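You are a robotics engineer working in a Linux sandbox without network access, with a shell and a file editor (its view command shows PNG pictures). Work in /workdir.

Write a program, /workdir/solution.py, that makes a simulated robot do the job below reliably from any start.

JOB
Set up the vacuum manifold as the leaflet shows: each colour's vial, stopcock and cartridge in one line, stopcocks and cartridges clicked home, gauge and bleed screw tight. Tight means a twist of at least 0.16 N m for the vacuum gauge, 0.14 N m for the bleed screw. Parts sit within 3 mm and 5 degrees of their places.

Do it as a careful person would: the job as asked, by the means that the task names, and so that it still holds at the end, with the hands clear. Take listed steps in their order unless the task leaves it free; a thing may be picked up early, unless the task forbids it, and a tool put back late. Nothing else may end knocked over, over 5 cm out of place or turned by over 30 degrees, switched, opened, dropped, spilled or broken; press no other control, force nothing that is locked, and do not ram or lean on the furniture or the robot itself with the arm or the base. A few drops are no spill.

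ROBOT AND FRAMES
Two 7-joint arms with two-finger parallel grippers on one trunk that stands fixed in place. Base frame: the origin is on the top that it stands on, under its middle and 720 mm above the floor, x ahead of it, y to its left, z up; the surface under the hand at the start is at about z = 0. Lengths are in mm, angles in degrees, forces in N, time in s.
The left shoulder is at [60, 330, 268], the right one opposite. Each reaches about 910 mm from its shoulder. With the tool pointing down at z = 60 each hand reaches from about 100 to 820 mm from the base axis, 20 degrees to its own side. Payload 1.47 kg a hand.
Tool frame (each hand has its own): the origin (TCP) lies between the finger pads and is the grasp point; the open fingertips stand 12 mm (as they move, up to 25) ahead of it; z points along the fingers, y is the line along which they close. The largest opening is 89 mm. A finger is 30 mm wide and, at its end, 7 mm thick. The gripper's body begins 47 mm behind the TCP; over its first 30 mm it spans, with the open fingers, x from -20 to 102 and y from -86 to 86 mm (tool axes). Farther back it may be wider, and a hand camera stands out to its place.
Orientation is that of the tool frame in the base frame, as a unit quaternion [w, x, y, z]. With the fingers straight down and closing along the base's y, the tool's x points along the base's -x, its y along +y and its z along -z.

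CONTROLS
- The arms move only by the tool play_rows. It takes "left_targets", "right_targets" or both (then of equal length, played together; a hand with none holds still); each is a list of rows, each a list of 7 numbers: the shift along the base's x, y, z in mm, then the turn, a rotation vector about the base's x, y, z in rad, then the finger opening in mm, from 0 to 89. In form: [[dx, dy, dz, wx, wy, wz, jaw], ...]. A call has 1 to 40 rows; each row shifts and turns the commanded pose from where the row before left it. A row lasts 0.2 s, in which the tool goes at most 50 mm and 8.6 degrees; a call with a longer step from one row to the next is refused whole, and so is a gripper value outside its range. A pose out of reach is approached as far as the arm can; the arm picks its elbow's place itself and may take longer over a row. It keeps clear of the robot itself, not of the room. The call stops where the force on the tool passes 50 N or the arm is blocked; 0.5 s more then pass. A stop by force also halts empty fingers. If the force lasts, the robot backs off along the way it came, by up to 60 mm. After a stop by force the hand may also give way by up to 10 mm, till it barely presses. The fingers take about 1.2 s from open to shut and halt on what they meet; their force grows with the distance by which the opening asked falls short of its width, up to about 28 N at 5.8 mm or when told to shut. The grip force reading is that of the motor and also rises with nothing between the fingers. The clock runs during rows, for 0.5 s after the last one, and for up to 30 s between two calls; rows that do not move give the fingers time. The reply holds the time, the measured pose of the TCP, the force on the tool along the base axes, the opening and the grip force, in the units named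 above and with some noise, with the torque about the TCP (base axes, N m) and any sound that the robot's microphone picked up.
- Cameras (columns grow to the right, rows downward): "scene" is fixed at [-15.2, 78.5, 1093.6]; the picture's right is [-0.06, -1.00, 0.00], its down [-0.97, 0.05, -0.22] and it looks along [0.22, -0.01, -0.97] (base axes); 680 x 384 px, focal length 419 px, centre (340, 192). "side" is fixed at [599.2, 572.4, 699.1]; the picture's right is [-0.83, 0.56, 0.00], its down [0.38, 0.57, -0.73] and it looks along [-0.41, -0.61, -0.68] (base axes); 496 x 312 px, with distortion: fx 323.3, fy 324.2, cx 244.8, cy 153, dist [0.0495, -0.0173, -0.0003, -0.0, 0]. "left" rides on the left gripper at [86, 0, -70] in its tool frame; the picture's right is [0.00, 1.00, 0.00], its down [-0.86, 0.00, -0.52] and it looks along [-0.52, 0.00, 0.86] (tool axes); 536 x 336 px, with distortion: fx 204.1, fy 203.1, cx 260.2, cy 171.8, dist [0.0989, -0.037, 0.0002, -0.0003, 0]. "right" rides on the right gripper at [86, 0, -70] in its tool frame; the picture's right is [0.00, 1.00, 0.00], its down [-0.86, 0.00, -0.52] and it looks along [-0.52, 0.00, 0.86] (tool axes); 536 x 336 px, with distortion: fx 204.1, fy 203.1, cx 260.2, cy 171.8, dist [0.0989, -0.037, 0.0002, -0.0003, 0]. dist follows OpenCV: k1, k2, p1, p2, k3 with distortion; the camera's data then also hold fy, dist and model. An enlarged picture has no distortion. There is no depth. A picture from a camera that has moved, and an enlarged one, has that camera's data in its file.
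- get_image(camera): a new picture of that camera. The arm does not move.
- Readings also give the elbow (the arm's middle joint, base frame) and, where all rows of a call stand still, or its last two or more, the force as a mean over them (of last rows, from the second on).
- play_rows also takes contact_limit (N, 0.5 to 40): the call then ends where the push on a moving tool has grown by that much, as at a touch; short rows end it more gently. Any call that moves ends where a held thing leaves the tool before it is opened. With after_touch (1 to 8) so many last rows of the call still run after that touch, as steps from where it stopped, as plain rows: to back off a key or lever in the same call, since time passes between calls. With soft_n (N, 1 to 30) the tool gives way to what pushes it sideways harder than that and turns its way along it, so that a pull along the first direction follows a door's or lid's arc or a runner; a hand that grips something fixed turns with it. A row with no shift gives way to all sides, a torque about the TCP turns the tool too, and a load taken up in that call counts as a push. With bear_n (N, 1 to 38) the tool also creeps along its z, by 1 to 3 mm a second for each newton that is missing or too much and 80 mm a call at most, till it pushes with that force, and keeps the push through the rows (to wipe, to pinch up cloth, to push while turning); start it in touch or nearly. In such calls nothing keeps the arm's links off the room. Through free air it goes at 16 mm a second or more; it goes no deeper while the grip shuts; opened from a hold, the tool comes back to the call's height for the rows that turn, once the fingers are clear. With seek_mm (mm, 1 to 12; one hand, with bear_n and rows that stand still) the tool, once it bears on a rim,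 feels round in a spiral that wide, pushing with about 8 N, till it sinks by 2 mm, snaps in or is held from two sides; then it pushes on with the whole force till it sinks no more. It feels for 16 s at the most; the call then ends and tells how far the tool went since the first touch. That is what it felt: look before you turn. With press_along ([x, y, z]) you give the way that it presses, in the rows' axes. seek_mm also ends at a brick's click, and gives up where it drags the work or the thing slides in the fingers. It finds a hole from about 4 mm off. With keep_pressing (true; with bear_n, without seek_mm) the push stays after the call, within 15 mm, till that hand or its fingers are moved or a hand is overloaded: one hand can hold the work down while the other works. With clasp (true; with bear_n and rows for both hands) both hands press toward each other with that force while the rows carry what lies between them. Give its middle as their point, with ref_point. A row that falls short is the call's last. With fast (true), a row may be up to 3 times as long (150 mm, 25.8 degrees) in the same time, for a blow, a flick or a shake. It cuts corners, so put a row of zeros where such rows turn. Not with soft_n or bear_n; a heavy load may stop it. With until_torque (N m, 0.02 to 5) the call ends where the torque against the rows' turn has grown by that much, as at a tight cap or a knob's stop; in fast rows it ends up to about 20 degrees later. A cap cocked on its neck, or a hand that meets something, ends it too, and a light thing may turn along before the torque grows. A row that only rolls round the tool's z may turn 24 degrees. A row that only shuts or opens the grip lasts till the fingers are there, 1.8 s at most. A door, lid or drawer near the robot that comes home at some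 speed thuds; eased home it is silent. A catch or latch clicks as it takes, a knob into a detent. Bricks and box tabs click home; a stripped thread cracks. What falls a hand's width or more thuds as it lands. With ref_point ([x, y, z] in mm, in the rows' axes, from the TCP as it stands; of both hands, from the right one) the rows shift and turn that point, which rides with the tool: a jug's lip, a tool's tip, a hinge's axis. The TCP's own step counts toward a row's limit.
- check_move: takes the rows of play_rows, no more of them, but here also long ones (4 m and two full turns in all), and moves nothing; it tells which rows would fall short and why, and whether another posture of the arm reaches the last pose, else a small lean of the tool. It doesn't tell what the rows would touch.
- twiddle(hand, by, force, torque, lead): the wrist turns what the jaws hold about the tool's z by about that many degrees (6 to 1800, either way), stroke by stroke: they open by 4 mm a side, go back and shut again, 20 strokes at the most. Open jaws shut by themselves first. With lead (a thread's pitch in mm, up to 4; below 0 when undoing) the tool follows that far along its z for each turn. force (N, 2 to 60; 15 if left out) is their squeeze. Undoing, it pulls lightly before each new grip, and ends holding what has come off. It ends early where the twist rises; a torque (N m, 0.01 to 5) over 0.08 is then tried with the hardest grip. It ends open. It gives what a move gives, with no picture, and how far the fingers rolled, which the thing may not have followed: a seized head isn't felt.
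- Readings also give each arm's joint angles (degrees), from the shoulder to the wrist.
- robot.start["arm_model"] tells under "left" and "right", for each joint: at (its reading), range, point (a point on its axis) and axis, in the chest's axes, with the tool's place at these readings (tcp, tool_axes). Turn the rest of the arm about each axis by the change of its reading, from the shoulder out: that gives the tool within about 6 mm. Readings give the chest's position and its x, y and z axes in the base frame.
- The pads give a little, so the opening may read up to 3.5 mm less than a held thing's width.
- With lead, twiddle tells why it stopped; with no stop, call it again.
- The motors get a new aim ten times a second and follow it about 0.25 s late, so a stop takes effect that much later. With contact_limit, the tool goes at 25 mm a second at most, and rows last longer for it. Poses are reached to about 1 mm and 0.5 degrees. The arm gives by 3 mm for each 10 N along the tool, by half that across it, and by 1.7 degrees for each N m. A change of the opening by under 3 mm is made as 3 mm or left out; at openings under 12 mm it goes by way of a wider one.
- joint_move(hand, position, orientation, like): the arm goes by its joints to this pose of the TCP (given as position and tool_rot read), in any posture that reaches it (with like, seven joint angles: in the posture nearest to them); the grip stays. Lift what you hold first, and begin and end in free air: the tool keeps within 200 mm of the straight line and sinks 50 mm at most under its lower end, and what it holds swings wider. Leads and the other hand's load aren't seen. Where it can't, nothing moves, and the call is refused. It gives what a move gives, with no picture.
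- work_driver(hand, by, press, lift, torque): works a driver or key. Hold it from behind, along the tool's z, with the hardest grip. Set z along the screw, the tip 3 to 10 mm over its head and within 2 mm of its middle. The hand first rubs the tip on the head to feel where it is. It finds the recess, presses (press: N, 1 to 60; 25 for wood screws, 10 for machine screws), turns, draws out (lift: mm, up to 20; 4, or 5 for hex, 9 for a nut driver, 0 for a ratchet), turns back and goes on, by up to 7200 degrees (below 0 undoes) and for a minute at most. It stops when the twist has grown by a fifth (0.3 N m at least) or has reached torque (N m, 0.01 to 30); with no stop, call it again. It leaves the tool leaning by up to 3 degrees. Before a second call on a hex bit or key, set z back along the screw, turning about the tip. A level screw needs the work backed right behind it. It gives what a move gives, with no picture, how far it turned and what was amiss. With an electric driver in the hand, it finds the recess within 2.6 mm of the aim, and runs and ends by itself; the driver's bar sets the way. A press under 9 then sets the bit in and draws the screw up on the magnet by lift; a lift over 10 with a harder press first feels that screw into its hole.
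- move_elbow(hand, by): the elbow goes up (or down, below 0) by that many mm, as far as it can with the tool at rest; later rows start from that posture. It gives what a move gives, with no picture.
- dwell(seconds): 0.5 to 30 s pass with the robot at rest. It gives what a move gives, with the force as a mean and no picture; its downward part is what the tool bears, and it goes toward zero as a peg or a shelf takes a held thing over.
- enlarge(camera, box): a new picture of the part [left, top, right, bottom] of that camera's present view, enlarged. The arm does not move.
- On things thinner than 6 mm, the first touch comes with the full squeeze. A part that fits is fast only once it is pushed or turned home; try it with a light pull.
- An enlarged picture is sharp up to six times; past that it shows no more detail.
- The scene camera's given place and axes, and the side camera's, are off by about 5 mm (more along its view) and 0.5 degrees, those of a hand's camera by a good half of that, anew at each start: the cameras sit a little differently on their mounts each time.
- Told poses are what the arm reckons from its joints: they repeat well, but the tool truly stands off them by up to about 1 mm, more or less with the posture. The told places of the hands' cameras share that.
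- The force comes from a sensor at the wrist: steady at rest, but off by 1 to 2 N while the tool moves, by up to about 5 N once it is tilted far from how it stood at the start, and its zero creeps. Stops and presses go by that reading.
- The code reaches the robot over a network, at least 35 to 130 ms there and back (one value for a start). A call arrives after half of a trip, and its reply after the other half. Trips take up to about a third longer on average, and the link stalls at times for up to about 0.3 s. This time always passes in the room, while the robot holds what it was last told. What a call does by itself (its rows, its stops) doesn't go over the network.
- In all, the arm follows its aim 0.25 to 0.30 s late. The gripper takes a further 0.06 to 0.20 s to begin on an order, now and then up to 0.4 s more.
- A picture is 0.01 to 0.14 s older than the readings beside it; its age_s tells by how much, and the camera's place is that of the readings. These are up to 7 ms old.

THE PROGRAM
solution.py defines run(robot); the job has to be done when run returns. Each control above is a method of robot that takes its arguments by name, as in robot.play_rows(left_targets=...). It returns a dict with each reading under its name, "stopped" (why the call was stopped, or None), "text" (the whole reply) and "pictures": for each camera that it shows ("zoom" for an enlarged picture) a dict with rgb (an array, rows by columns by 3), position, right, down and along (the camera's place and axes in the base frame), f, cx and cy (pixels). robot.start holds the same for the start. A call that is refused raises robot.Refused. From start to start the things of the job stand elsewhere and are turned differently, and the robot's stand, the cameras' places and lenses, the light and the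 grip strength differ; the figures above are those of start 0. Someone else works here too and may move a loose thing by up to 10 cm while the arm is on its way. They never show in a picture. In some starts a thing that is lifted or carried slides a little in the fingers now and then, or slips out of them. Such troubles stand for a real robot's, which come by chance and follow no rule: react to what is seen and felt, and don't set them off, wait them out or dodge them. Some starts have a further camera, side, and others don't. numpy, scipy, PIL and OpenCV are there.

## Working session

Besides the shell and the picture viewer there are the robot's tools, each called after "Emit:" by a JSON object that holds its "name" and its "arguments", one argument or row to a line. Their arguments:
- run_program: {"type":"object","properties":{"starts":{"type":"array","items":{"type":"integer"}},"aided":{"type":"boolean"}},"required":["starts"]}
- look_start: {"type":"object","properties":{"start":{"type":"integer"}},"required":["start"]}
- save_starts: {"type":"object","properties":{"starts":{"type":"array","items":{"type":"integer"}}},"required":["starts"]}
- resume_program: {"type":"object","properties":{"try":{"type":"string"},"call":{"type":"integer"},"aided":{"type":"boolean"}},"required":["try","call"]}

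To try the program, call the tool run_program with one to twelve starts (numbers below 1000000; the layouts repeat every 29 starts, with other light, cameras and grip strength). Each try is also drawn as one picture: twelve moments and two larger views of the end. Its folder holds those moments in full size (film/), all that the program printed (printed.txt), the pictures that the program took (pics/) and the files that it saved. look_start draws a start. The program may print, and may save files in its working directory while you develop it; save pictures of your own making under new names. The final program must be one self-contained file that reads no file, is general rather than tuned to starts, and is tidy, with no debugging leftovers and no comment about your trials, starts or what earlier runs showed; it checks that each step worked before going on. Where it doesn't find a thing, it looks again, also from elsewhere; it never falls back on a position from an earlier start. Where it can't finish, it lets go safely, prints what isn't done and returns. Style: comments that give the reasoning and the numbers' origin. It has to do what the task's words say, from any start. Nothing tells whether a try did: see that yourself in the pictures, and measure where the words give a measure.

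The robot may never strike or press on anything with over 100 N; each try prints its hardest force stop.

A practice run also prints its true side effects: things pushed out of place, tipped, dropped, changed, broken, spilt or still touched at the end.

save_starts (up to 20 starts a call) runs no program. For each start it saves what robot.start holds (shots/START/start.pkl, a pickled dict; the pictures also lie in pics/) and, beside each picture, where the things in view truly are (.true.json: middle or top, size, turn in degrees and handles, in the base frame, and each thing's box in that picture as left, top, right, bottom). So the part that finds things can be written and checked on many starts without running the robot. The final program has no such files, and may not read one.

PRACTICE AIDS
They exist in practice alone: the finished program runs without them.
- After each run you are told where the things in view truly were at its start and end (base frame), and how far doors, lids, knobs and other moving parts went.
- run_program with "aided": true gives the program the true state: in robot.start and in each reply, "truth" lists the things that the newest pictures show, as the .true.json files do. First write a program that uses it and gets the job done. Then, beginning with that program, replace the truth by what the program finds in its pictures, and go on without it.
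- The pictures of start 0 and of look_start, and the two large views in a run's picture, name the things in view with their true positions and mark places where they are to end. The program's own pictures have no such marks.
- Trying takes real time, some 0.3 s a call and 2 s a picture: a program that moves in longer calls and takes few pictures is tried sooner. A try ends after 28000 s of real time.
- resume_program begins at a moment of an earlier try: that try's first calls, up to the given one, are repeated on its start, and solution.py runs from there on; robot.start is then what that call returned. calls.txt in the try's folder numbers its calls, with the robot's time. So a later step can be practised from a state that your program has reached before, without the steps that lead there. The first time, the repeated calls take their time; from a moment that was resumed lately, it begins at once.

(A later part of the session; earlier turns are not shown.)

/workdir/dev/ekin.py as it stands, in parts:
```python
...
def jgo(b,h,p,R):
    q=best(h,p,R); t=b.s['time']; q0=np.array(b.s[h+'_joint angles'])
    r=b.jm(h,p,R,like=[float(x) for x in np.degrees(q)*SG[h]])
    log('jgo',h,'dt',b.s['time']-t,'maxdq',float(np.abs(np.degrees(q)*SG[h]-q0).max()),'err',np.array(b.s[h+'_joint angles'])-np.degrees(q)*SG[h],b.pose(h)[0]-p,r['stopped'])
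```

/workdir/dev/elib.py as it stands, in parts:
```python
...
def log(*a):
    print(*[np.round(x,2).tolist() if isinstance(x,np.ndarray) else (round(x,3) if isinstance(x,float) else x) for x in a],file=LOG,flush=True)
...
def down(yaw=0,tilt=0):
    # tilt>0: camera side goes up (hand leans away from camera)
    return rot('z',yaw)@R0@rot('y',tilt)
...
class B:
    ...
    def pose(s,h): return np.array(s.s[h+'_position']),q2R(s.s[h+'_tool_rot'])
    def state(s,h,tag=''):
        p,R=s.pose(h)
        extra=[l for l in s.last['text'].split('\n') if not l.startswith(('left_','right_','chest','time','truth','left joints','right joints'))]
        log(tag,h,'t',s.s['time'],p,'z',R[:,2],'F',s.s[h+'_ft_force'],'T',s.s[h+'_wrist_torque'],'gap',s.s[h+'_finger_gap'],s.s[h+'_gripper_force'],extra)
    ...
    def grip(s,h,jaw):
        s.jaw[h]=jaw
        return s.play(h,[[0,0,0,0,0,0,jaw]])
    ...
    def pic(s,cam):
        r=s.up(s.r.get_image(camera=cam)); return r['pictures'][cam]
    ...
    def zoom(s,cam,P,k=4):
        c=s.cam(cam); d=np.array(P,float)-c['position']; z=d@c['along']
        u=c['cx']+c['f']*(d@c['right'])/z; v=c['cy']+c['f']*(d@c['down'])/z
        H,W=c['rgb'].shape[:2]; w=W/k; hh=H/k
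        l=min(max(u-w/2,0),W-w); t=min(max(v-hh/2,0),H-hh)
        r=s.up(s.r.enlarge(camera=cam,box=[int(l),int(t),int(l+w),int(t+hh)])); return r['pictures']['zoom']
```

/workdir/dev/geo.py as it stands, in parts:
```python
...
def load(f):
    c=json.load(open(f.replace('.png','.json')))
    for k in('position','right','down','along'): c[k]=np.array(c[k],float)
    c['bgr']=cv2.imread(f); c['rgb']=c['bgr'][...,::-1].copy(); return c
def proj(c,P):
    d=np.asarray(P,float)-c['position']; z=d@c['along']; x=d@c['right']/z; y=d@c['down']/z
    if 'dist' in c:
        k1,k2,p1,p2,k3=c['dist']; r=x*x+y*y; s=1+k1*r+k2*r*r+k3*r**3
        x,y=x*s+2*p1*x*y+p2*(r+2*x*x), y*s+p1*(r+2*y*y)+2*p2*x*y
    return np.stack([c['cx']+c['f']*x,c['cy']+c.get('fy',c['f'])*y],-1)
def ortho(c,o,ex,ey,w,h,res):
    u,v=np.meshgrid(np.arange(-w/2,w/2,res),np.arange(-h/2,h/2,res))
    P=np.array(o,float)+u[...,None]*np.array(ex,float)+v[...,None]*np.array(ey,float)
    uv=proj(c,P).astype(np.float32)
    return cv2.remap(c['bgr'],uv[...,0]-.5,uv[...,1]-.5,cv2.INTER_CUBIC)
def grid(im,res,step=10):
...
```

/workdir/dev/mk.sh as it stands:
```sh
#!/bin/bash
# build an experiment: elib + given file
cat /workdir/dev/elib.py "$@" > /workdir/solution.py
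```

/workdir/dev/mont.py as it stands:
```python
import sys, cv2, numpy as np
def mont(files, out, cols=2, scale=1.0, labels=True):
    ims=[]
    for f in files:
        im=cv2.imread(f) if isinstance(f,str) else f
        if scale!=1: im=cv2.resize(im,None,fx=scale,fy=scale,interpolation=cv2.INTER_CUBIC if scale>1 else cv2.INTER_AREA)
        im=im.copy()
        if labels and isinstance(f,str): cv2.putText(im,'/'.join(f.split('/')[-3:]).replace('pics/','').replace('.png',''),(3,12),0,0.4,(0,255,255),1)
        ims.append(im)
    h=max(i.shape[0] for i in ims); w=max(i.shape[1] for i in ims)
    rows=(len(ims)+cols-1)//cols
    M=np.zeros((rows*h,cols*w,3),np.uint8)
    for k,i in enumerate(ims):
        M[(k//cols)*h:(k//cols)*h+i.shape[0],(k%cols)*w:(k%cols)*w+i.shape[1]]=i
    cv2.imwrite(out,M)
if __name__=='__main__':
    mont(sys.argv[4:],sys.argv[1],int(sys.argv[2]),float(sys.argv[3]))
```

View /workdir/view/a.png

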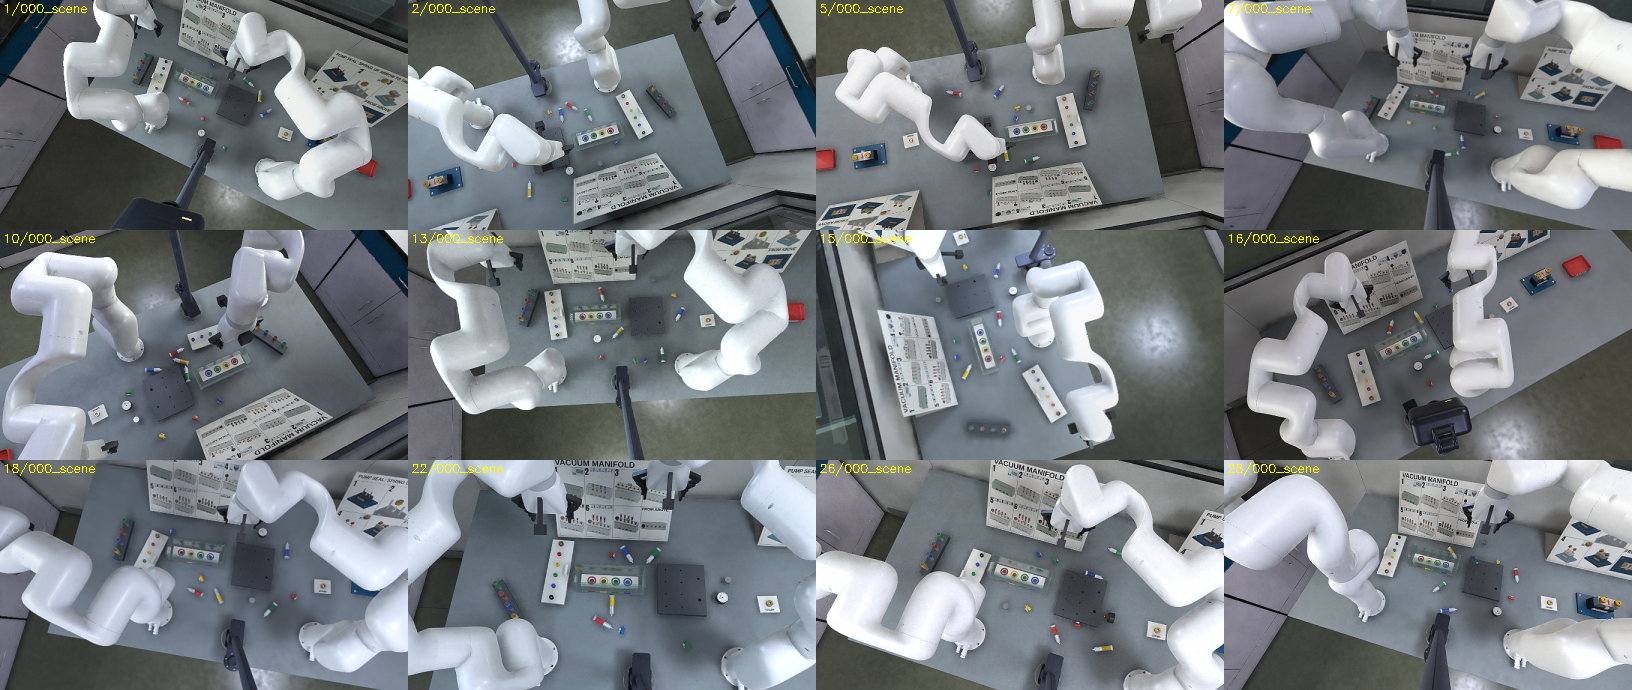

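View /workdir/view/b.png

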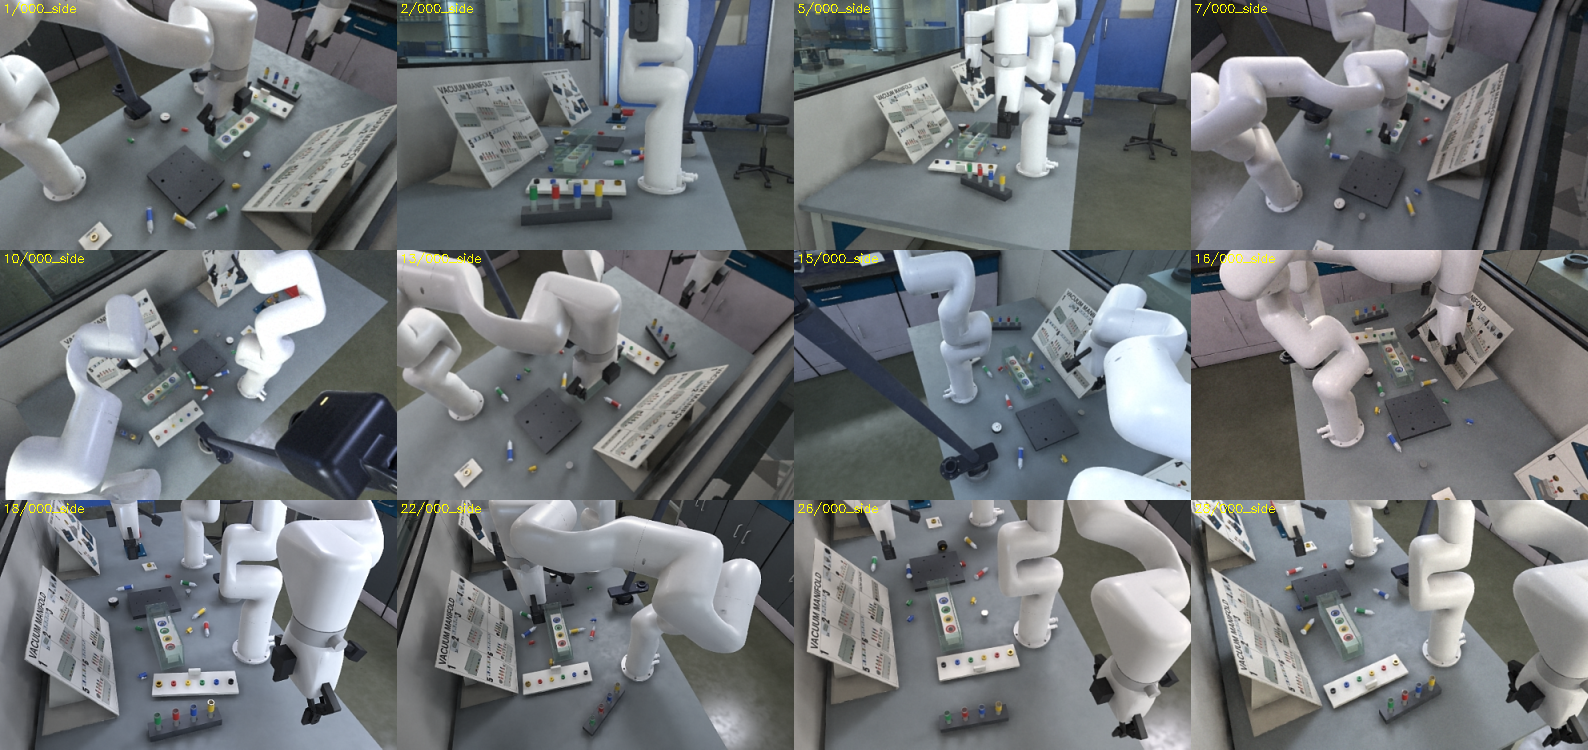

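```bash
cd /workdir && cat > /tmp/m.py <<'E'
import sys; sys.path.insert(0,'dev')
from geo import *; from mont import mont
import glob
ims=[]
# mast seen from the side: ortho onto plane y=0 ; and from the front onto x=0
for i in (1,15,2,13,22,10):
    c=load(glob.glob(f'shots/{i}/pics/*side.png')[0])
    im=ortho(c,[-50,0,250],[1,0,0],[0,0,-1],500,600,1.25)
    im=cv2.convertScaleAbs(im,alpha=1.5)
    ims.append(grid(im,1.25,50)); print(i,c['position'])
for f in ('runs/011_start11/pics/009_zoom.png','runs/011_start12/pics/004_left.png'):
    c=load(f)
    ims.append(grid(ortho(c,[0,0,0],[0,-1,0],[-1,0,0],300,360,.75),.75,50))
mont(ims,'view/a.png',4)
E
python /tmp/m.py; ls runs/009_start0/pics runs/008_start0/pics runs/007_start0/pics| grep png | tr '\n' ' '
```

```text
1 [ 654.1 -317.8  787.2]
15 [ -53.7 -263.8  855.9]
2 [  44.6 1208.7  344.3]
13 [ 665.9 -245.1  914.2]
22 [356.2 736.1 827.3]
10 [ -49.   127.3 1059.4]
000_left.png 000_right.png 000_scene.png 000_side.png 007_zoom.png 055_left.png 062_zoom.png 067_zoom.png 068_left.png 074_left.png 075_zoom.png 082_right.png 083_zoom.png 084_side.png 085_zoom.png 089_zoom.png 091_zoom.png 094_side.png 097_side.png 100_side.png 103_side.png 105_zoom.png 079_right.png 080_zoom.png 086_zoom.png 091_left.png 092_zoom.png 093_zoom.png 103_side.png 104_zoom.png 105_zoom.png 109_zoom.png 110_zoom.png 115_zoom.png 117_zoom.png 119_zoom.png 125_zoom.png 130_side.png 133_zoom.png 
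```

View /workdir/view/a.png

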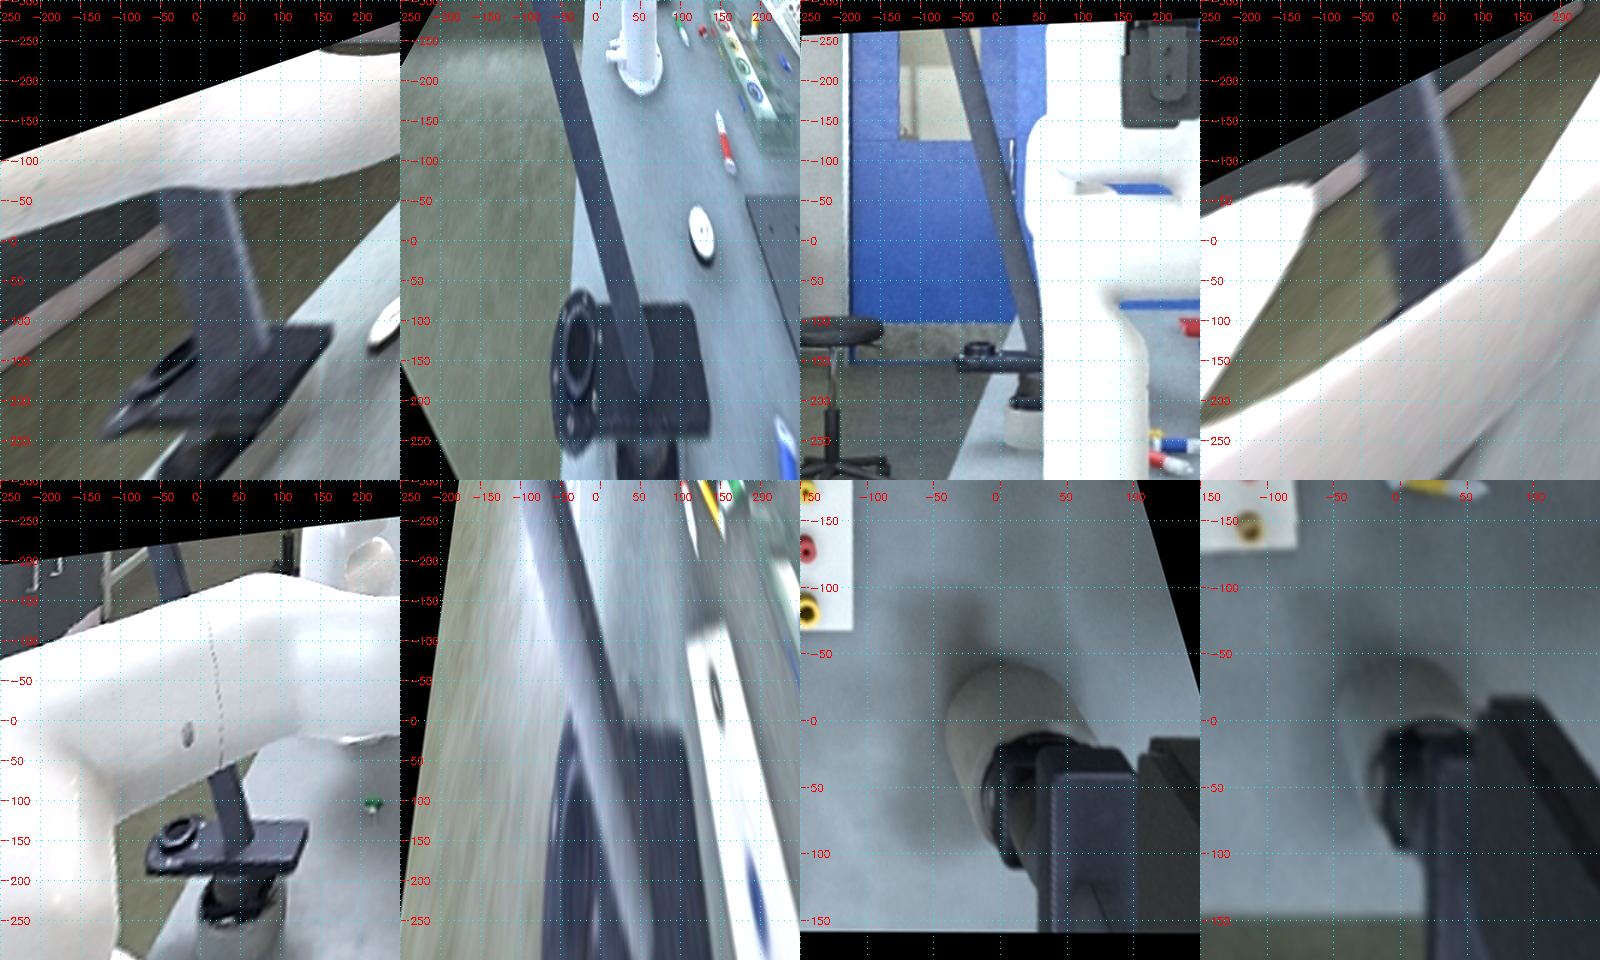

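```bash
cd /workdir
cat > dev/e8.py <<'E'
def run(robot):
    b=B(robot)
    # outline of the gripper
    jgo(b,'right',[400,-100,330],down(0))
    for yaw,gap in ((0,30),(90,30),(90,89)):
        jgo(b,'right',[400,-100,330],down(yaw)); b.grip('right',gap)
        jgo(b,'left',[400,190,470],down(90,58.8)); b.pic('left'); b.zoom('left',[400,-100,430],1.6); b.state('right')
    b.grip('right',30)
    jgo(b,'left',[300,620,330],down(180+45))
    out=[]
    for y0,ys in ((-330,(-530,-480,-430,-230,-180)),(-130,(-130,-80,-30,20,70,120,170))):
      for yaw in (0,90,180,270):
        jgo(b,'right',[380,y0,250],down(yaw))
        for y in ys+((-380,-330,-280) if y0==-330 else ()):
            for x in (0,50,100,150,200,250):
                if np.hypot(x-60,y+330)<90 or np.hypot(x,y)<70: continue
                p=b.pose('right')[0]
                rows=[[0,y-p[1],0,0,0,0,30],[x-p[0],0,150-p[2],0,0,0,30],[0,0,26-150,0,0,0,30]]
                try: t=robot.check_move(right_targets=[[float(v) for v in r] for r in rows])['text']
                except robot.Refused as e: t='REF '+str(e)
                out.append((x,y,yaw,t)); log(x,y,yaw,t)
    pickle.dump(out,open('probe.pkl','wb'))
E
dev/mk.sh dev/ekin.py dev/e8.py
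```

```text
(no output)
```

Emit:
{"name": "run_program", "arguments": {
  "starts": [0],
  "aided": true
}}

```text
start 0: the program ran to its end; ended at 84 s after 334 calls; force stops 0; side effects: none; picture: runs/012_start0/film.png
truly, at the start (base frame, mm): manifold lid middle [131.0, 59.0, 19.0], turned 93.0 degrees; red collection vial middle [347.0, 313.0, 42.0], turned -76.0 degrees; yellow collection vial middle [258.0, 290.0, 42.0], turned -76.0 degrees; green collection vial middle [392.0, 324.0, 42.0], turned -76.0 degrees; blue collection vial middle [303.0, 301.0, 42.0], turned -76.0 degrees; vacuum gauge middle [345.0, -359.0, 19.0], turned -73.0 degrees; bleed screw middle [39.0, -175.0, 15.0], turned -120.0 degrees; red stopcock middle [437.0, 77.0, 6.0], turned -179.0 degrees; yellow stopcock middle [366.0, -88.0, 5.0], turned -163.0 degrees; green stopcock middle [391.0, -331.0, 6.0], turned 29.0 degrees; blue stopcock middle [45.0, -93.0, 6.0], turned 142.0 degrees; red cartridge middle [392.0, 191.0, 9.0], turned 47.0 degrees; yellow cartridge middle [383.0, 8.0, 9.0], turned -164.0 degrees; green cartridge middle [415.0, -79.0, 9.0], turned -135.0 degrees; blue cartridge middle [106.0, -154.0, 9.0], turned 15.0 degrees; leaflet middle [559.0, 60.0, 133.0], turned -90.0 degrees
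truly, at the end (base frame, mm): manifold lid middle [131.0, 59.0, 19.0], turned 93.0 degrees; red collection vial middle [347.0, 313.0, 42.0], turned -76.0 degrees; yellow collection vial middle [258.0, 290.0, 42.0], turned -76.0 degrees; green collection vial middle [392.0, 324.0, 42.0], turned -76.0 degrees; blue collection vial middle [303.0, 301.0, 42.0], turned -76.0 degrees; vacuum gauge middle [345.0, -359.0, 19.0], turned -73.0 degrees; bleed screw middle [39.0, -175.0, 15.0], turned -120.0 degrees; red stopcock middle [437.0, 77.0, 6.0], turned -179.0 degrees; yellow stopcock middle [366.0, -88.0, 5.0], turned -163.0 degrees; green stopcock middle [391.0, -331.0, 6.0], turned 29.0 degrees; blue stopcock middle [45.0, -93.0, 6.0], turned 142.0 degrees; red cartridge middle [392.0, 191.0, 9.0], turned 47.0 degrees; yellow cartridge middle [383.0, 8.0, 9.0], turned -164.0 degrees; green cartridge middle [415.0, -79.0, 9.0], turned -135.0 degrees; blue cartridge middle [106.0, -154.0, 9.0], turned 15.0 degrees; fittings holder middle [270.0, -195.0, 8.0], turned -90.0 degrees
```

```bash
cd /workdir && python - <<'E'
import pickle,re,collections
o=pickle.load(open('runs/012_start0/probe.pkl','rb'))
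cnt=collections.Counter(re.sub(r'[\d.]+','#',t) for *_,t in o)
for k,v in cnt.most_common(12): print(v,k[:420])
def code(t):
    if 'all rows' in t or 'would fall short' not in t and 'short' not in t: return ' . '
    c='B' if "robot's body" in t else 'S' if 'itself' in t else 'J' if 'joint' in t else '?'
    a='+' if re.search('another posture[^.;]*reaches',t) and 'no other' not in t else '-'
    return ' '+c+a
for yaw in (0,90,180,270):
    print('yaw',yaw)
    D={(x,y):t for x,y,w,t in o if w==yaw}
    ys=sorted({y for x,y in D},reverse=True)
    print('    ',''.join('%5d'%y for y in ys))
    for x in (250,200,150,100,50,0): print('%4d'%x,''.join('%5s'%(code(D[x,y]) if (x,y) in D else '') for y in ys))
E
ls runs/012_start0/pics
```

```text
172 every row is in reach
31 right hand would fall short: row # (row #: joint #, # at its end (# is at the shoulder); short by # mm and # degrees; another posture of the arm reaches the last pose)
18 right hand would fall short: row #, # (row #: the arm would meet the robot's body; short by # mm and # degrees; no clear posture reaches the last pose from here)
15 right hand would fall short: row #, # (row #: the arm would meet the other arm; short by # mm and # degrees; another posture of the arm reaches the last pose)
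13 right hand would fall short: row #, # (row #: the arm would meet the robot's body; short by # mm and # degrees; no clear posture reaches the last pose from here; it does with the tool turned by [#, #, #] degrees about the base axes)
11 right hand would fall short: row # (row #: the arm would meet the robot's body; short by # mm and # degrees; another posture of the arm reaches the last pose)
9 right hand would fall short: row #, # (row #: the arm would meet the robot's body; short by # mm and # degrees; no clear posture reaches the last pose from here; it does with the tool turned by [-#, #, #] degrees about the base axes)
7 right hand would fall short: row #, # (row #: joint #, # at its end (# is at the shoulder); short by # mm and # degrees; another posture of the arm reaches the last pose)
6 right hand would fall short: row # (row #: joint # at its end (# is at the shoulder); short by # mm and # degrees; another posture of the arm reaches the last pose)
4 right hand would fall short: row #, # (row #: the arm would meet the robot's body; short by # mm and # degrees; no clear posture reaches the last pose from here; it does with the tool turned by [-#, -#, #] degrees about the base axes)
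4 right hand would fall short: row # (row #: the arm would meet the robot's body; short by # mm and # degrees; no clear posture reaches the last pose from here)
4 right hand would fall short: row # (row #: the arm would meet the robot's body; short by # mm and # degrees; no clear posture reaches the last pose from here; it does with the tool turned by [-#, #, #] degrees about the base axes)
yaw 0
       170  120   70   20  -30  -80 -130 -180 -230 -280 -330 -380 -430 -480 -530
 250    .    .    .    .    .    .    .    .    .    .    .    .    .    .    . 
 200    .    .    .    .    .    .    .    .    J+   B-   B-   B-   B+   J+   J+
 150    .    .    .    .    .    .    .    B+   J+   B-   B-   B-   J+   J+   J+
 100    ?+   .    .    B-   B-   .    .    J+   B-                  B-   J+   J+
  50    ?+   .    B-             .    .    J+   B-                  B-   J+   J+
   0    ?+   .    B-             B-   .    J+   B-                  B-   J+   J+
yaw 90
       170  120   70   20  -30  -80 -130 -180 -230 -280 -330 -380 -430 -480 -530
 250    .    .    .    .    .    .    .    .    .    .    .    .    .    .    . 
 200    .    .    .    .    .    .    .    .    B+   J+   J-   J+   J+   .    . 
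 150    ?+   .    .    .    .    .    .    J+   J-   B-   B-   B-   J+   B+   . 
 100    ?+   .    .    .    .    .    J+   B-   B-                  B-   J+   . 
  50    ?+   .    B+             .    B+   B-   B-                  B-   J+   . 
   0    ?+   B-   B-             .    B+   B-   B-                  B-   J+   . 
yaw 180
       170  120   70   20  -30  -80 -130 -180 -230 -280 -330 -380 -430 -480 -530
 250    .    .    .    .    .    .    .    .    .    .    .    .    .    .    . 
 200    .    .    .    .    .    .    .    .    J+   J+   J+   J+   J+   .    . 
 150    ?+   .    .    .    .    .    .    B-   J+   B-   B-   B-   J+   B+   . 
 100    ?+   .    .    .    .    .    .    J+   B-                  B-   J+   . 
  50    ?+   .    B-             .    .    J+   B-                  B-   J+   . 
   0    ?+   .    B-             B-   .    J+   B-                  B-   J+   . 
yaw 270
       170  120   70   20  -30  -80 -130 -180 -230 -280 -330 -380 -430 -480 -530
 250    .    .    .    .    .    .    .    .    .    .    .    .    .    .    . 
 200    .    .    .    .    .    .    .    .    B+   J+   J-   J+   J+   .    . 
 150    ?+   .    .    .    .    .    .    B+   J+   B-   B-   B-   J-   B+   . 
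 100    ?-   ?+   .    .    .    .    .    J+   B-                  B-   B-   . 
  50    ?-   ?+   .              .    .    J+   B-                  B-   B-   . 
   0    ?-   ?+   B-             B-   .    J+   B-                  B-   B-   . 
000_left.json
000_left.png
000_right.json
000_right.png
000_scene.json
000_scene.png
000_side.json
000_side.png
006_left.json
006_left.png
007_zoom.json
007_zoom.png
012_left.json
012_left.png
013_zoom.json
013_zoom.png
018_left.json
018_left.png
019_zoom.json
019_zoom.png
```

```bash
cd /workdir && cat > /tmp/m.py <<'E'
import sys; sys.path.insert(0,'dev')
from geo import *; from mont import mont
ims=[]
for f in ('007','013','019'):
    c=load(f'runs/012_start0/pics/{f}_zoom.png')
    im=ortho(c,[400,-100,330+80],[-1,0,0],[0,0,-1],260,260,.5)
    ims.append(grid(cv2.convertScaleAbs(im,alpha=1.8),.5,20))
for f in ('006','012','018'):
    c=load(f'runs/012_start0/pics/{f}_left.png')
    im=ortho(c,[400,-100,330+200],[-1,0,0],[0,0,-1],520,520,1)
    ims.append(grid(cv2.convertScaleAbs(im,alpha=1.3),1,50))
print(c['position'])
mont(ims,'view/a.png',3)
import pickle
o=pickle.load(open('runs/012_start0/probe.pkl','rb'))
for x,y,w,t in o:
    if (x,y,w) in ((200,-330,0),(200,-280,0),(200,-330,90),(150,-230,90),(50,-180,90),(100,170,0),(100,20,0),(200,-330,180),(150,-180,180),(100,-430,180),(150,-330,180)): print(x,y,w,t[28:])
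E
python /tmp/m.py; head -8 runs/012_start0/log.txt | cut -c1-250
```

```text
[399.4 204.4 580.4]
200 -330 0  row 2, 3 (row 2: the arm would meet the robot's body; short by 52.0 mm and 0.0 degrees; no clear posture reaches the last pose from here; it does with the tool turned by [-21.0, 21.0, 0.0] degrees about the base axes)
200 -280 0  row 2, 3 (row 2: the arm would meet the robot's body; short by 9.0 mm and 0.0 degrees; no clear posture reaches the last pose from here; it does with the tool turned by [-11.0, 11.0, 0.0] degrees about the base axes)
150 -230 90  row 3 (row 3: joint 4, 7 at its end (1 is at the shoulder); short by 94.0 mm and 0.0 degrees; no clear posture reaches the last pose from here; it does with the tool turned by [-15.0, 0.0, 0.0] degrees about the base axes)
50 -180 90  row 2, 3 (row 2: the arm would meet the robot's body; short by 77.0 mm and 0.0 degrees; no clear posture reaches the last pose from here; it does with the tool turned by [-15.0, 0.0, 0.0] degrees about the base axes)
200 -330 90  row 3 (row 3: joint 2, 4 at its end (1 is at the shoulder); short by 73.0 mm and 0.0 degrees; no clear posture reaches the last pose from here; it does with the tool turned by [0.0, 15.0, 0.0] degrees about the base axes)
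100 -430 180  row 2, 3 (row 2: the arm would meet the robot's body; short by 31.0 mm and 0.0 degrees; no clear posture reaches the last pose from here; it does with the tool turned by [30.0, 0.0, 0.0] degrees about the base axes)
150 -180 180  row 3 (row 3: the arm would meet the robot's body; short by 25.0 mm and 0.0 degrees; no clear posture reaches the last pose from here; it does with the tool turned by [15.0, 0.0, 0.0] degrees about the base axes)
150 -330 180  row 2, 3 (row 2: the arm would meet the robot's body; short by 41.0 mm and 0.0 degrees; no clear posture reaches the last pose from here)
200 -330 180  row 3 (row 3: joint 2, 4 at its end (1 is at the shoulder); short by 73.0 mm and 0.0 degrees; another posture of the arm reaches the last pose)
100 20 0  row 3 (row 3: the arm would meet the robot's body; short by 92.0 mm and 0.0 degrees; no clear posture reaches the last pose from here; it does with the tool turned by [-11.0, 11.0, 0.0] degrees about the base axes)
100 170 0  row 2, 3 (row 2: the arm would meet the other arm; short by 65.0 mm and 0.0 degrees; another posture of the arm reaches the last pose)
jgo right dt 1.6 maxdq 29.542 err [0.14, 0.03, -0.17, 0.01, 0.01, -0.04, 0.1] [0.3, 0.4, 0.0] None
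jgo right dt 0.8 maxdq 0.168 err [0.24, -0.07, -0.27, 0.11, 0.01, -0.14, 0.1] [0.1, 0.1, 0.1] None
jgo left dt 2.1 maxdq 63.049 err [1.28, -0.19, -0.84, 0.07, -0.45, -0.55, 0.3] [-0.1, -0.3, 0.1] None
 right t 6.1 [400.1, -99.8, 330.0] z [0.0, 0.0, -1.0] F [0.3, -0.2, -0.3] T [0.03, 0.05, 0.0] gap 30.0 0.0 ['1.63 times; it has an f, cx and cy of its own']
jgo right dt 6.3 maxdq 269.9 err [-2.66, -0.17, 2.33, 0.21, 0.51, -0.24, -0.6] [0.3, 0.0, -0.3] None
jgo left dt 0.9 maxdq 1.375 err [1.38, -0.19, -0.84, 0.07, -0.45, -0.55, 0.2] [-0.2, -0.4, -0.1] None
 right t 14.1 [400.3, -100.0, 329.7] z [0.0, 0.0, -1.0] F [0.4, -0.2, 0.0] T [0.02, 0.06, 0.0] gap 30.0 0.0 ['1.63 times; it has an f, cx and cy of its own']
jgo right dt 1.0 maxdq 2.658 err [-2.66, -0.17, 2.33, 0.21, 0.51, -0.24, -0.6] [0.3, 0.0, -0.3] None
```

View /workdir/view/a.png

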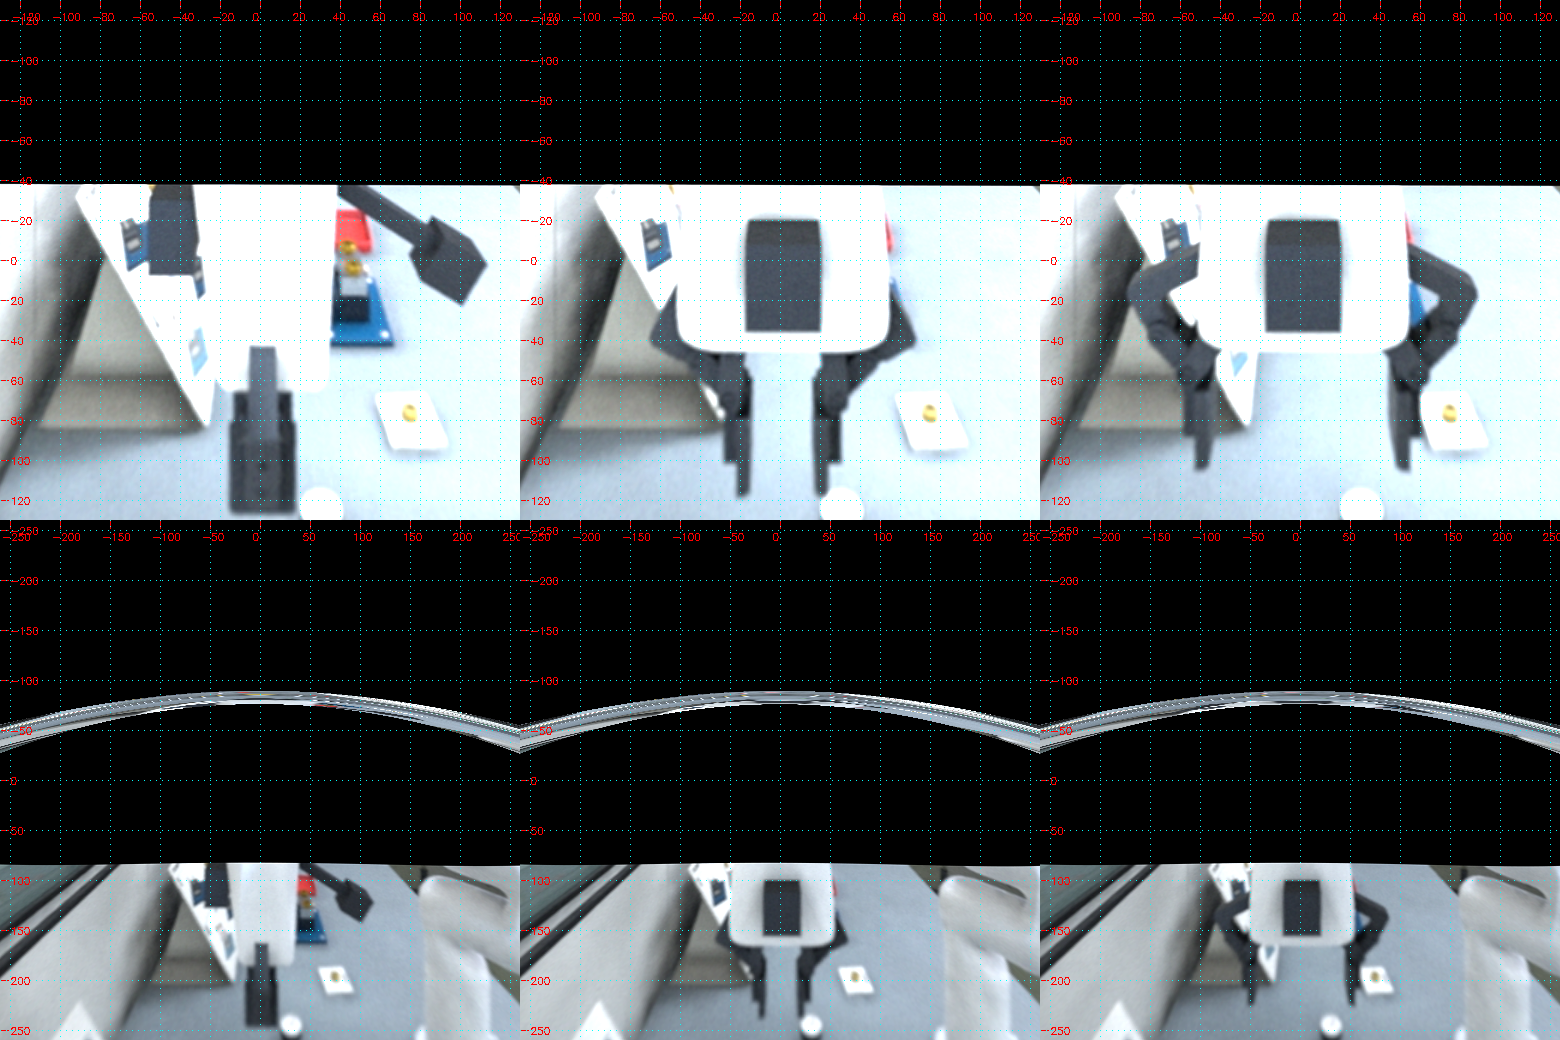

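```bash
cd /workdir
ls runs/00[3-6]_start0/pics | grep png | tr '\n' ' '; python dev/mont.py view/a.png 4 0.75 runs/008_start0/pics/0{83,85,89,91}_zoom.png runs/008_start0/pics/105_zoom.png runs/007_start0/pics/0{07,62,67,75}_zoom.png runs/007_start0/pics/0{55,68,74}_left.png runs/009_start0/pics/{080,086,092,093,104,105,109,110}_zoom.png
```

```text
000_left.png 000_right.png 000_scene.png 000_side.png 002_scene.png 003_zoom.png 004_zoom.png 005_zoom.png 007_zoom.png 008_zoom.png 009_zoom.png 010_zoom.png 011_zoom.png 000_left.png 000_right.png 000_scene.png 000_side.png 002_zoom.png 003_zoom.png 004_zoom.png 005_zoom.png 006_zoom.png 007_zoom.png 008_zoom.png 009_zoom.png 010_zoom.png 011_zoom.png 012_zoom.png 013_zoom.png 000_left.png 000_right.png 000_scene.png 000_side.png 036_left.png 037_zoom.png 039_left.png 040_zoom.png 042_left.png 044_zoom.png 046_left.png 047_zoom.png 050_left.png 051_zoom.png 052_zoom.png 053_zoom.png 054_zoom.png 055_zoom.png 059_left.png 060_zoom.png 061_zoom.png 062_zoom.png 000_left.png 000_right.png 000_scene.png 000_side.png 040_left.png 041_zoom.png 042_zoom.png 044_zoom.png 045_zoom.png 047_zoom.png 054_right.png 055_zoom.png 056_zoom.png 062_right.png 063_zoom.png 064_zoom.png 065_zoom.png 
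```

View /workdir/view/a.png

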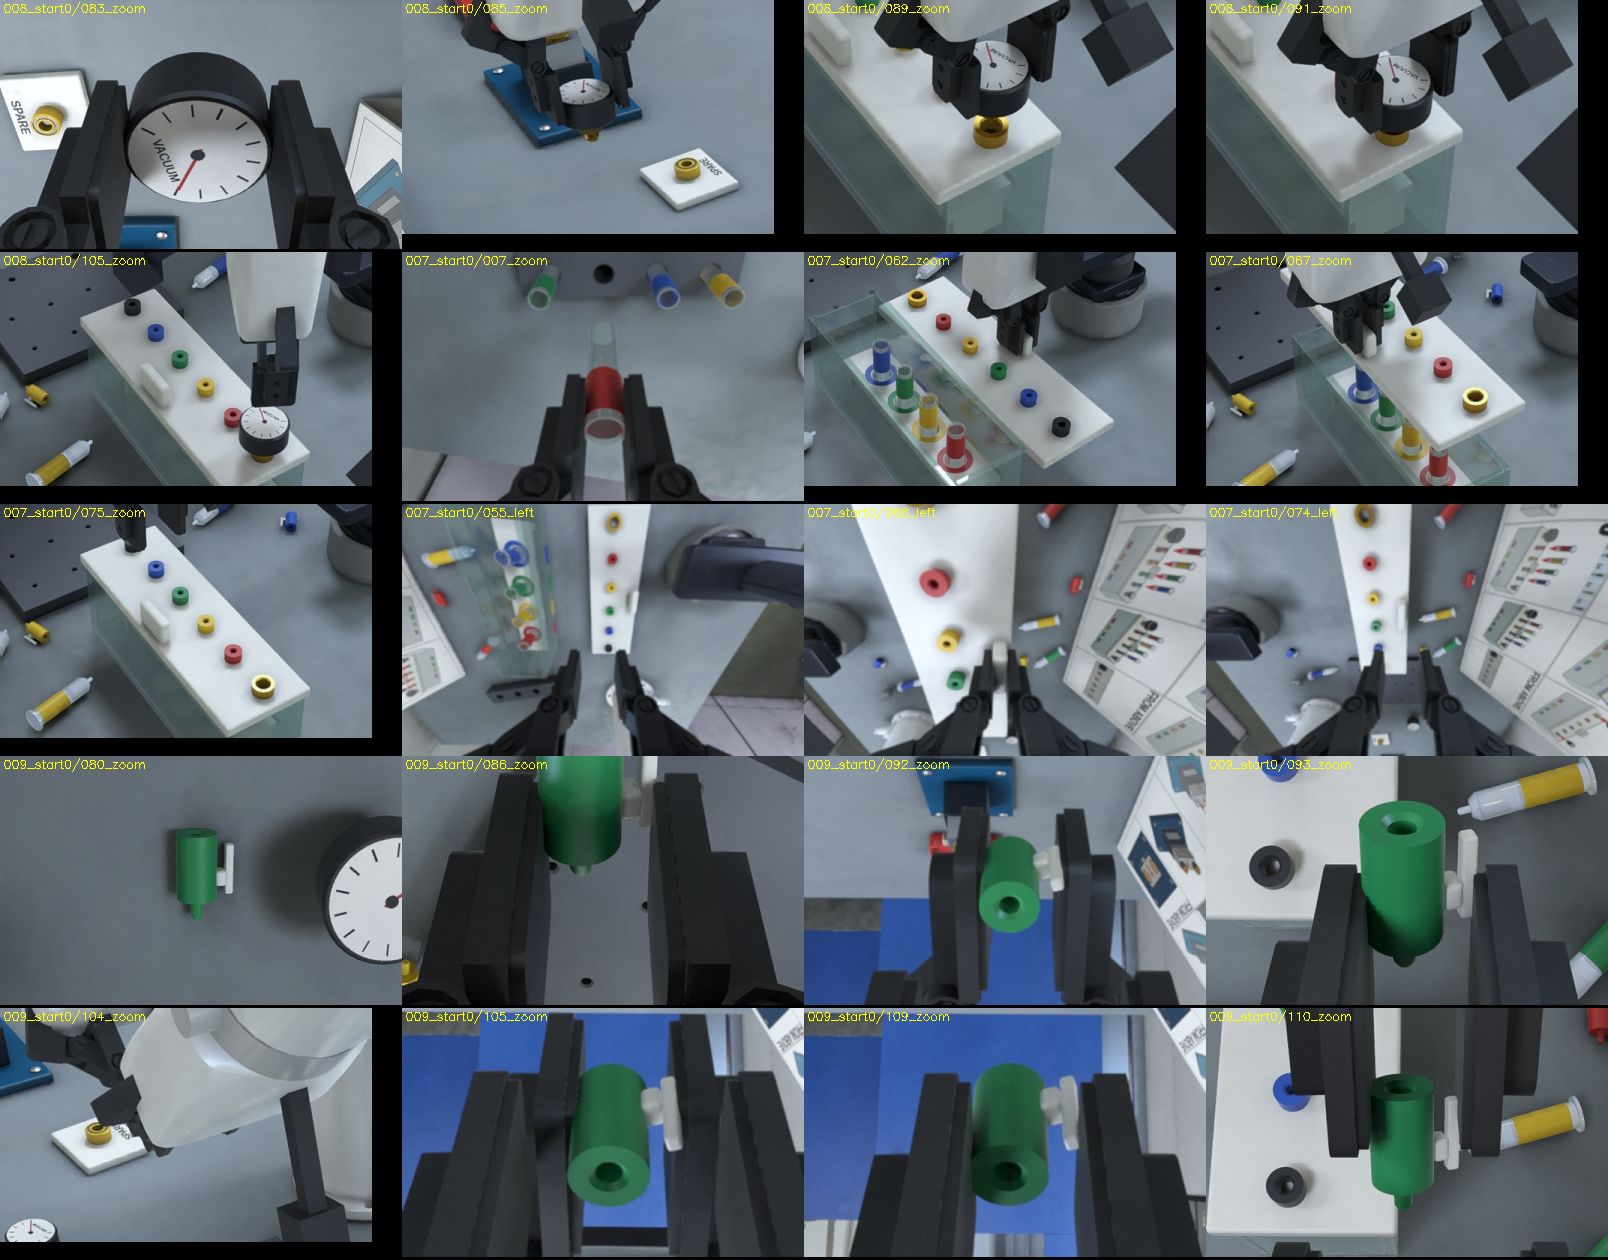

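```bash
cd /workdir && cat > /tmp/m.py <<'E'
import sys; sys.path.insert(0,'dev')
from geo import *; from mont import mont
import glob
def best(run,P,mode='res'):
    out=[]
    for f in glob.glob(f'runs/{run}/pics/*zoom.png'):
        c=load(f); uv=proj(c,P); d=np.array(P)-c['position']; z=d@c['along']
        if z>0 and 30<uv[0]<c['bgr'].shape[1]-30 and 30<uv[1]<c['bgr'].shape[0]-30:
            el=np.degrees(np.arcsin(-d[2]/np.linalg.norm(d)))
            out.append((z/c['f'],round(el),f))
    return sorted(out)
def side(f,P,res=.2,w=80,h=80):
    c=load(f); d=np.array(P,float)-c['position']; d[2]=0; d/=np.linalg.norm(d)
    im=ortho(c,P,[d[1],-d[0],0],[0,0,-1],w,h,res)
    return grid(cv2.convertScaleAbs(im,alpha=1.4),res,5 if res<.15 else 10)
if __name__=='__main__':
  for run,P in (('00[3-9]_start0',[345,-359,19]),('0*_start0',[39,-175,15]),('011_start27',[238,-55,15]),('011_start3',[415,-125,15]),('011_start11',[400,-202,15]),('00[3-6]_start0',[347,313,42]),('00[3-6]_start0',[131,59,19])):
    print(P,[(round(a,2),b,f[5:]) for a,b,f in best(run,P)[:7]])
E
python /tmp/m.py
```

```text
[345, -359, 19] [(np.float64(0.4), 62, '004_start0/pics/008_zoom.png'), (np.float64(0.9), 62, '005_start0/pics/060_zoom.png'), (np.float64(1.39), 35, '005_start0/pics/061_zoom.png')]
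[39, -175, 15] [(np.float64(0.16), 89, '010_start0/pics/180_zoom.png'), (np.float64(0.2), 90, '010_start0/pics/178_zoom.png'), (np.float64(0.38), 76, '004_start0/pics/007_zoom.png'), (np.float64(0.57), 36, '004_start0/pics/013_zoom.png'), (np.float64(1.41), 36, '005_start0/pics/061_zoom.png'), (np.float64(2.03), 47, '012_start0/pics/013_zoom.png'), (np.float64(2.03), 47, '012_start0/pics/019_zoom.png')]
[238, -55, 15] [(np.float64(0.79), 65, '011_start27/pics/023_zoom.png'), (np.float64(1.06), 54, '011_start27/pics/010_zoom.png'), (np.float64(1.06), 60, '011_start27/pics/015_zoom.png'), (np.float64(1.07), 60, '011_start27/pics/016_zoom.png')]
[415, -125, 15] [(np.float64(0.86), 77, '011_start3/pics/013_zoom.png'), (np.float64(0.89), 54, '011_start3/pics/007_zoom.png'), (np.float64(0.97), 62, '011_start3/pics/025_zoom.png')]
[400, -202, 15] [(np.float64(0.87), 82, '011_start11/pics/013_zoom.png'), (np.float64(0.91), 49, '011_start11/pics/007_zoom.png'), (np.float64(0.95), 67, '011_start11/pics/025_zoom.png')]
[347, 313, 42] [(np.float64(0.51), 68, '004_start0/pics/009_zoom.png'), (np.float64(0.59), 61, '004_start0/pics/010_zoom.png')]
[131, 59, 19] [(np.float64(0.34), 45, '005_start0/pics/052_zoom.png'), (np.float64(0.42), 88, '005_start0/pics/037_zoom.png'), (np.float64(0.47), 82, '003_start0/pics/005_zoom.png'), (np.float64(0.66), 45, '005_start0/pics/055_zoom.png'), (np.float64(0.67), 45, '005_start0/pics/051_zoom.png'), (np.float64(0.78), 44, '004_start0/pics/011_zoom.png')]
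```

```bash
cd /workdir && cat > /tmp/m2.py <<'E'
import sys; sys.path.insert(0,'/tmp')
from m import *
ims=[side('runs/004_start0/pics/013_zoom.png',[39,-175,15]),
 side('runs/011_start11/pics/007_zoom.png',[400,-202,15]),
 side('runs/011_start27/pics/010_zoom.png',[238,-55,15]),
 grid(cv2.convertScaleAbs(ortho(load('runs/011_start11/pics/021_zoom.png'),[192,-410,20],[0,1,0],[1,0,0],80,80,.2),alpha=1.6),.2),
 side('runs/008_start0/pics/085_zoom.png',[345,-359,169]),
 side('runs/004_start0/pics/010_zoom.png',[347,313,42],.3,120,120),
 side('runs/007_start0/pics/062_zoom.png',[274,123,60],.25,100,100),
 side('runs/007_start0/pics/075_zoom.png',[273.5,165,105]),
 side('runs/007_start0/pics/075_zoom.png',[273,81,105]),
 grid(cv2.convertScaleAbs(ortho(load('runs/009_start0/pics/080_zoom.png'),[391,-331,6.5],[np.cos(np.radians(209)),np.sin(np.radians(209)),0],[np.cos(np.radians(119)),np.sin(np.radians(119)),0],40,40,.1),alpha=1.6),.1,5),
 cv2.resize(cv2.imread('runs/005_start0/pics/052_zoom.png')[:,100:436],(400,400)),
 cv2.resize(cv2.imread('runs/010_start0/pics/178_zoom.png')[:,100:436],(400,400)),
]
mont(ims,'view/a.png',4)
E
python /tmp/m2.py
```

```text
(no output)
```

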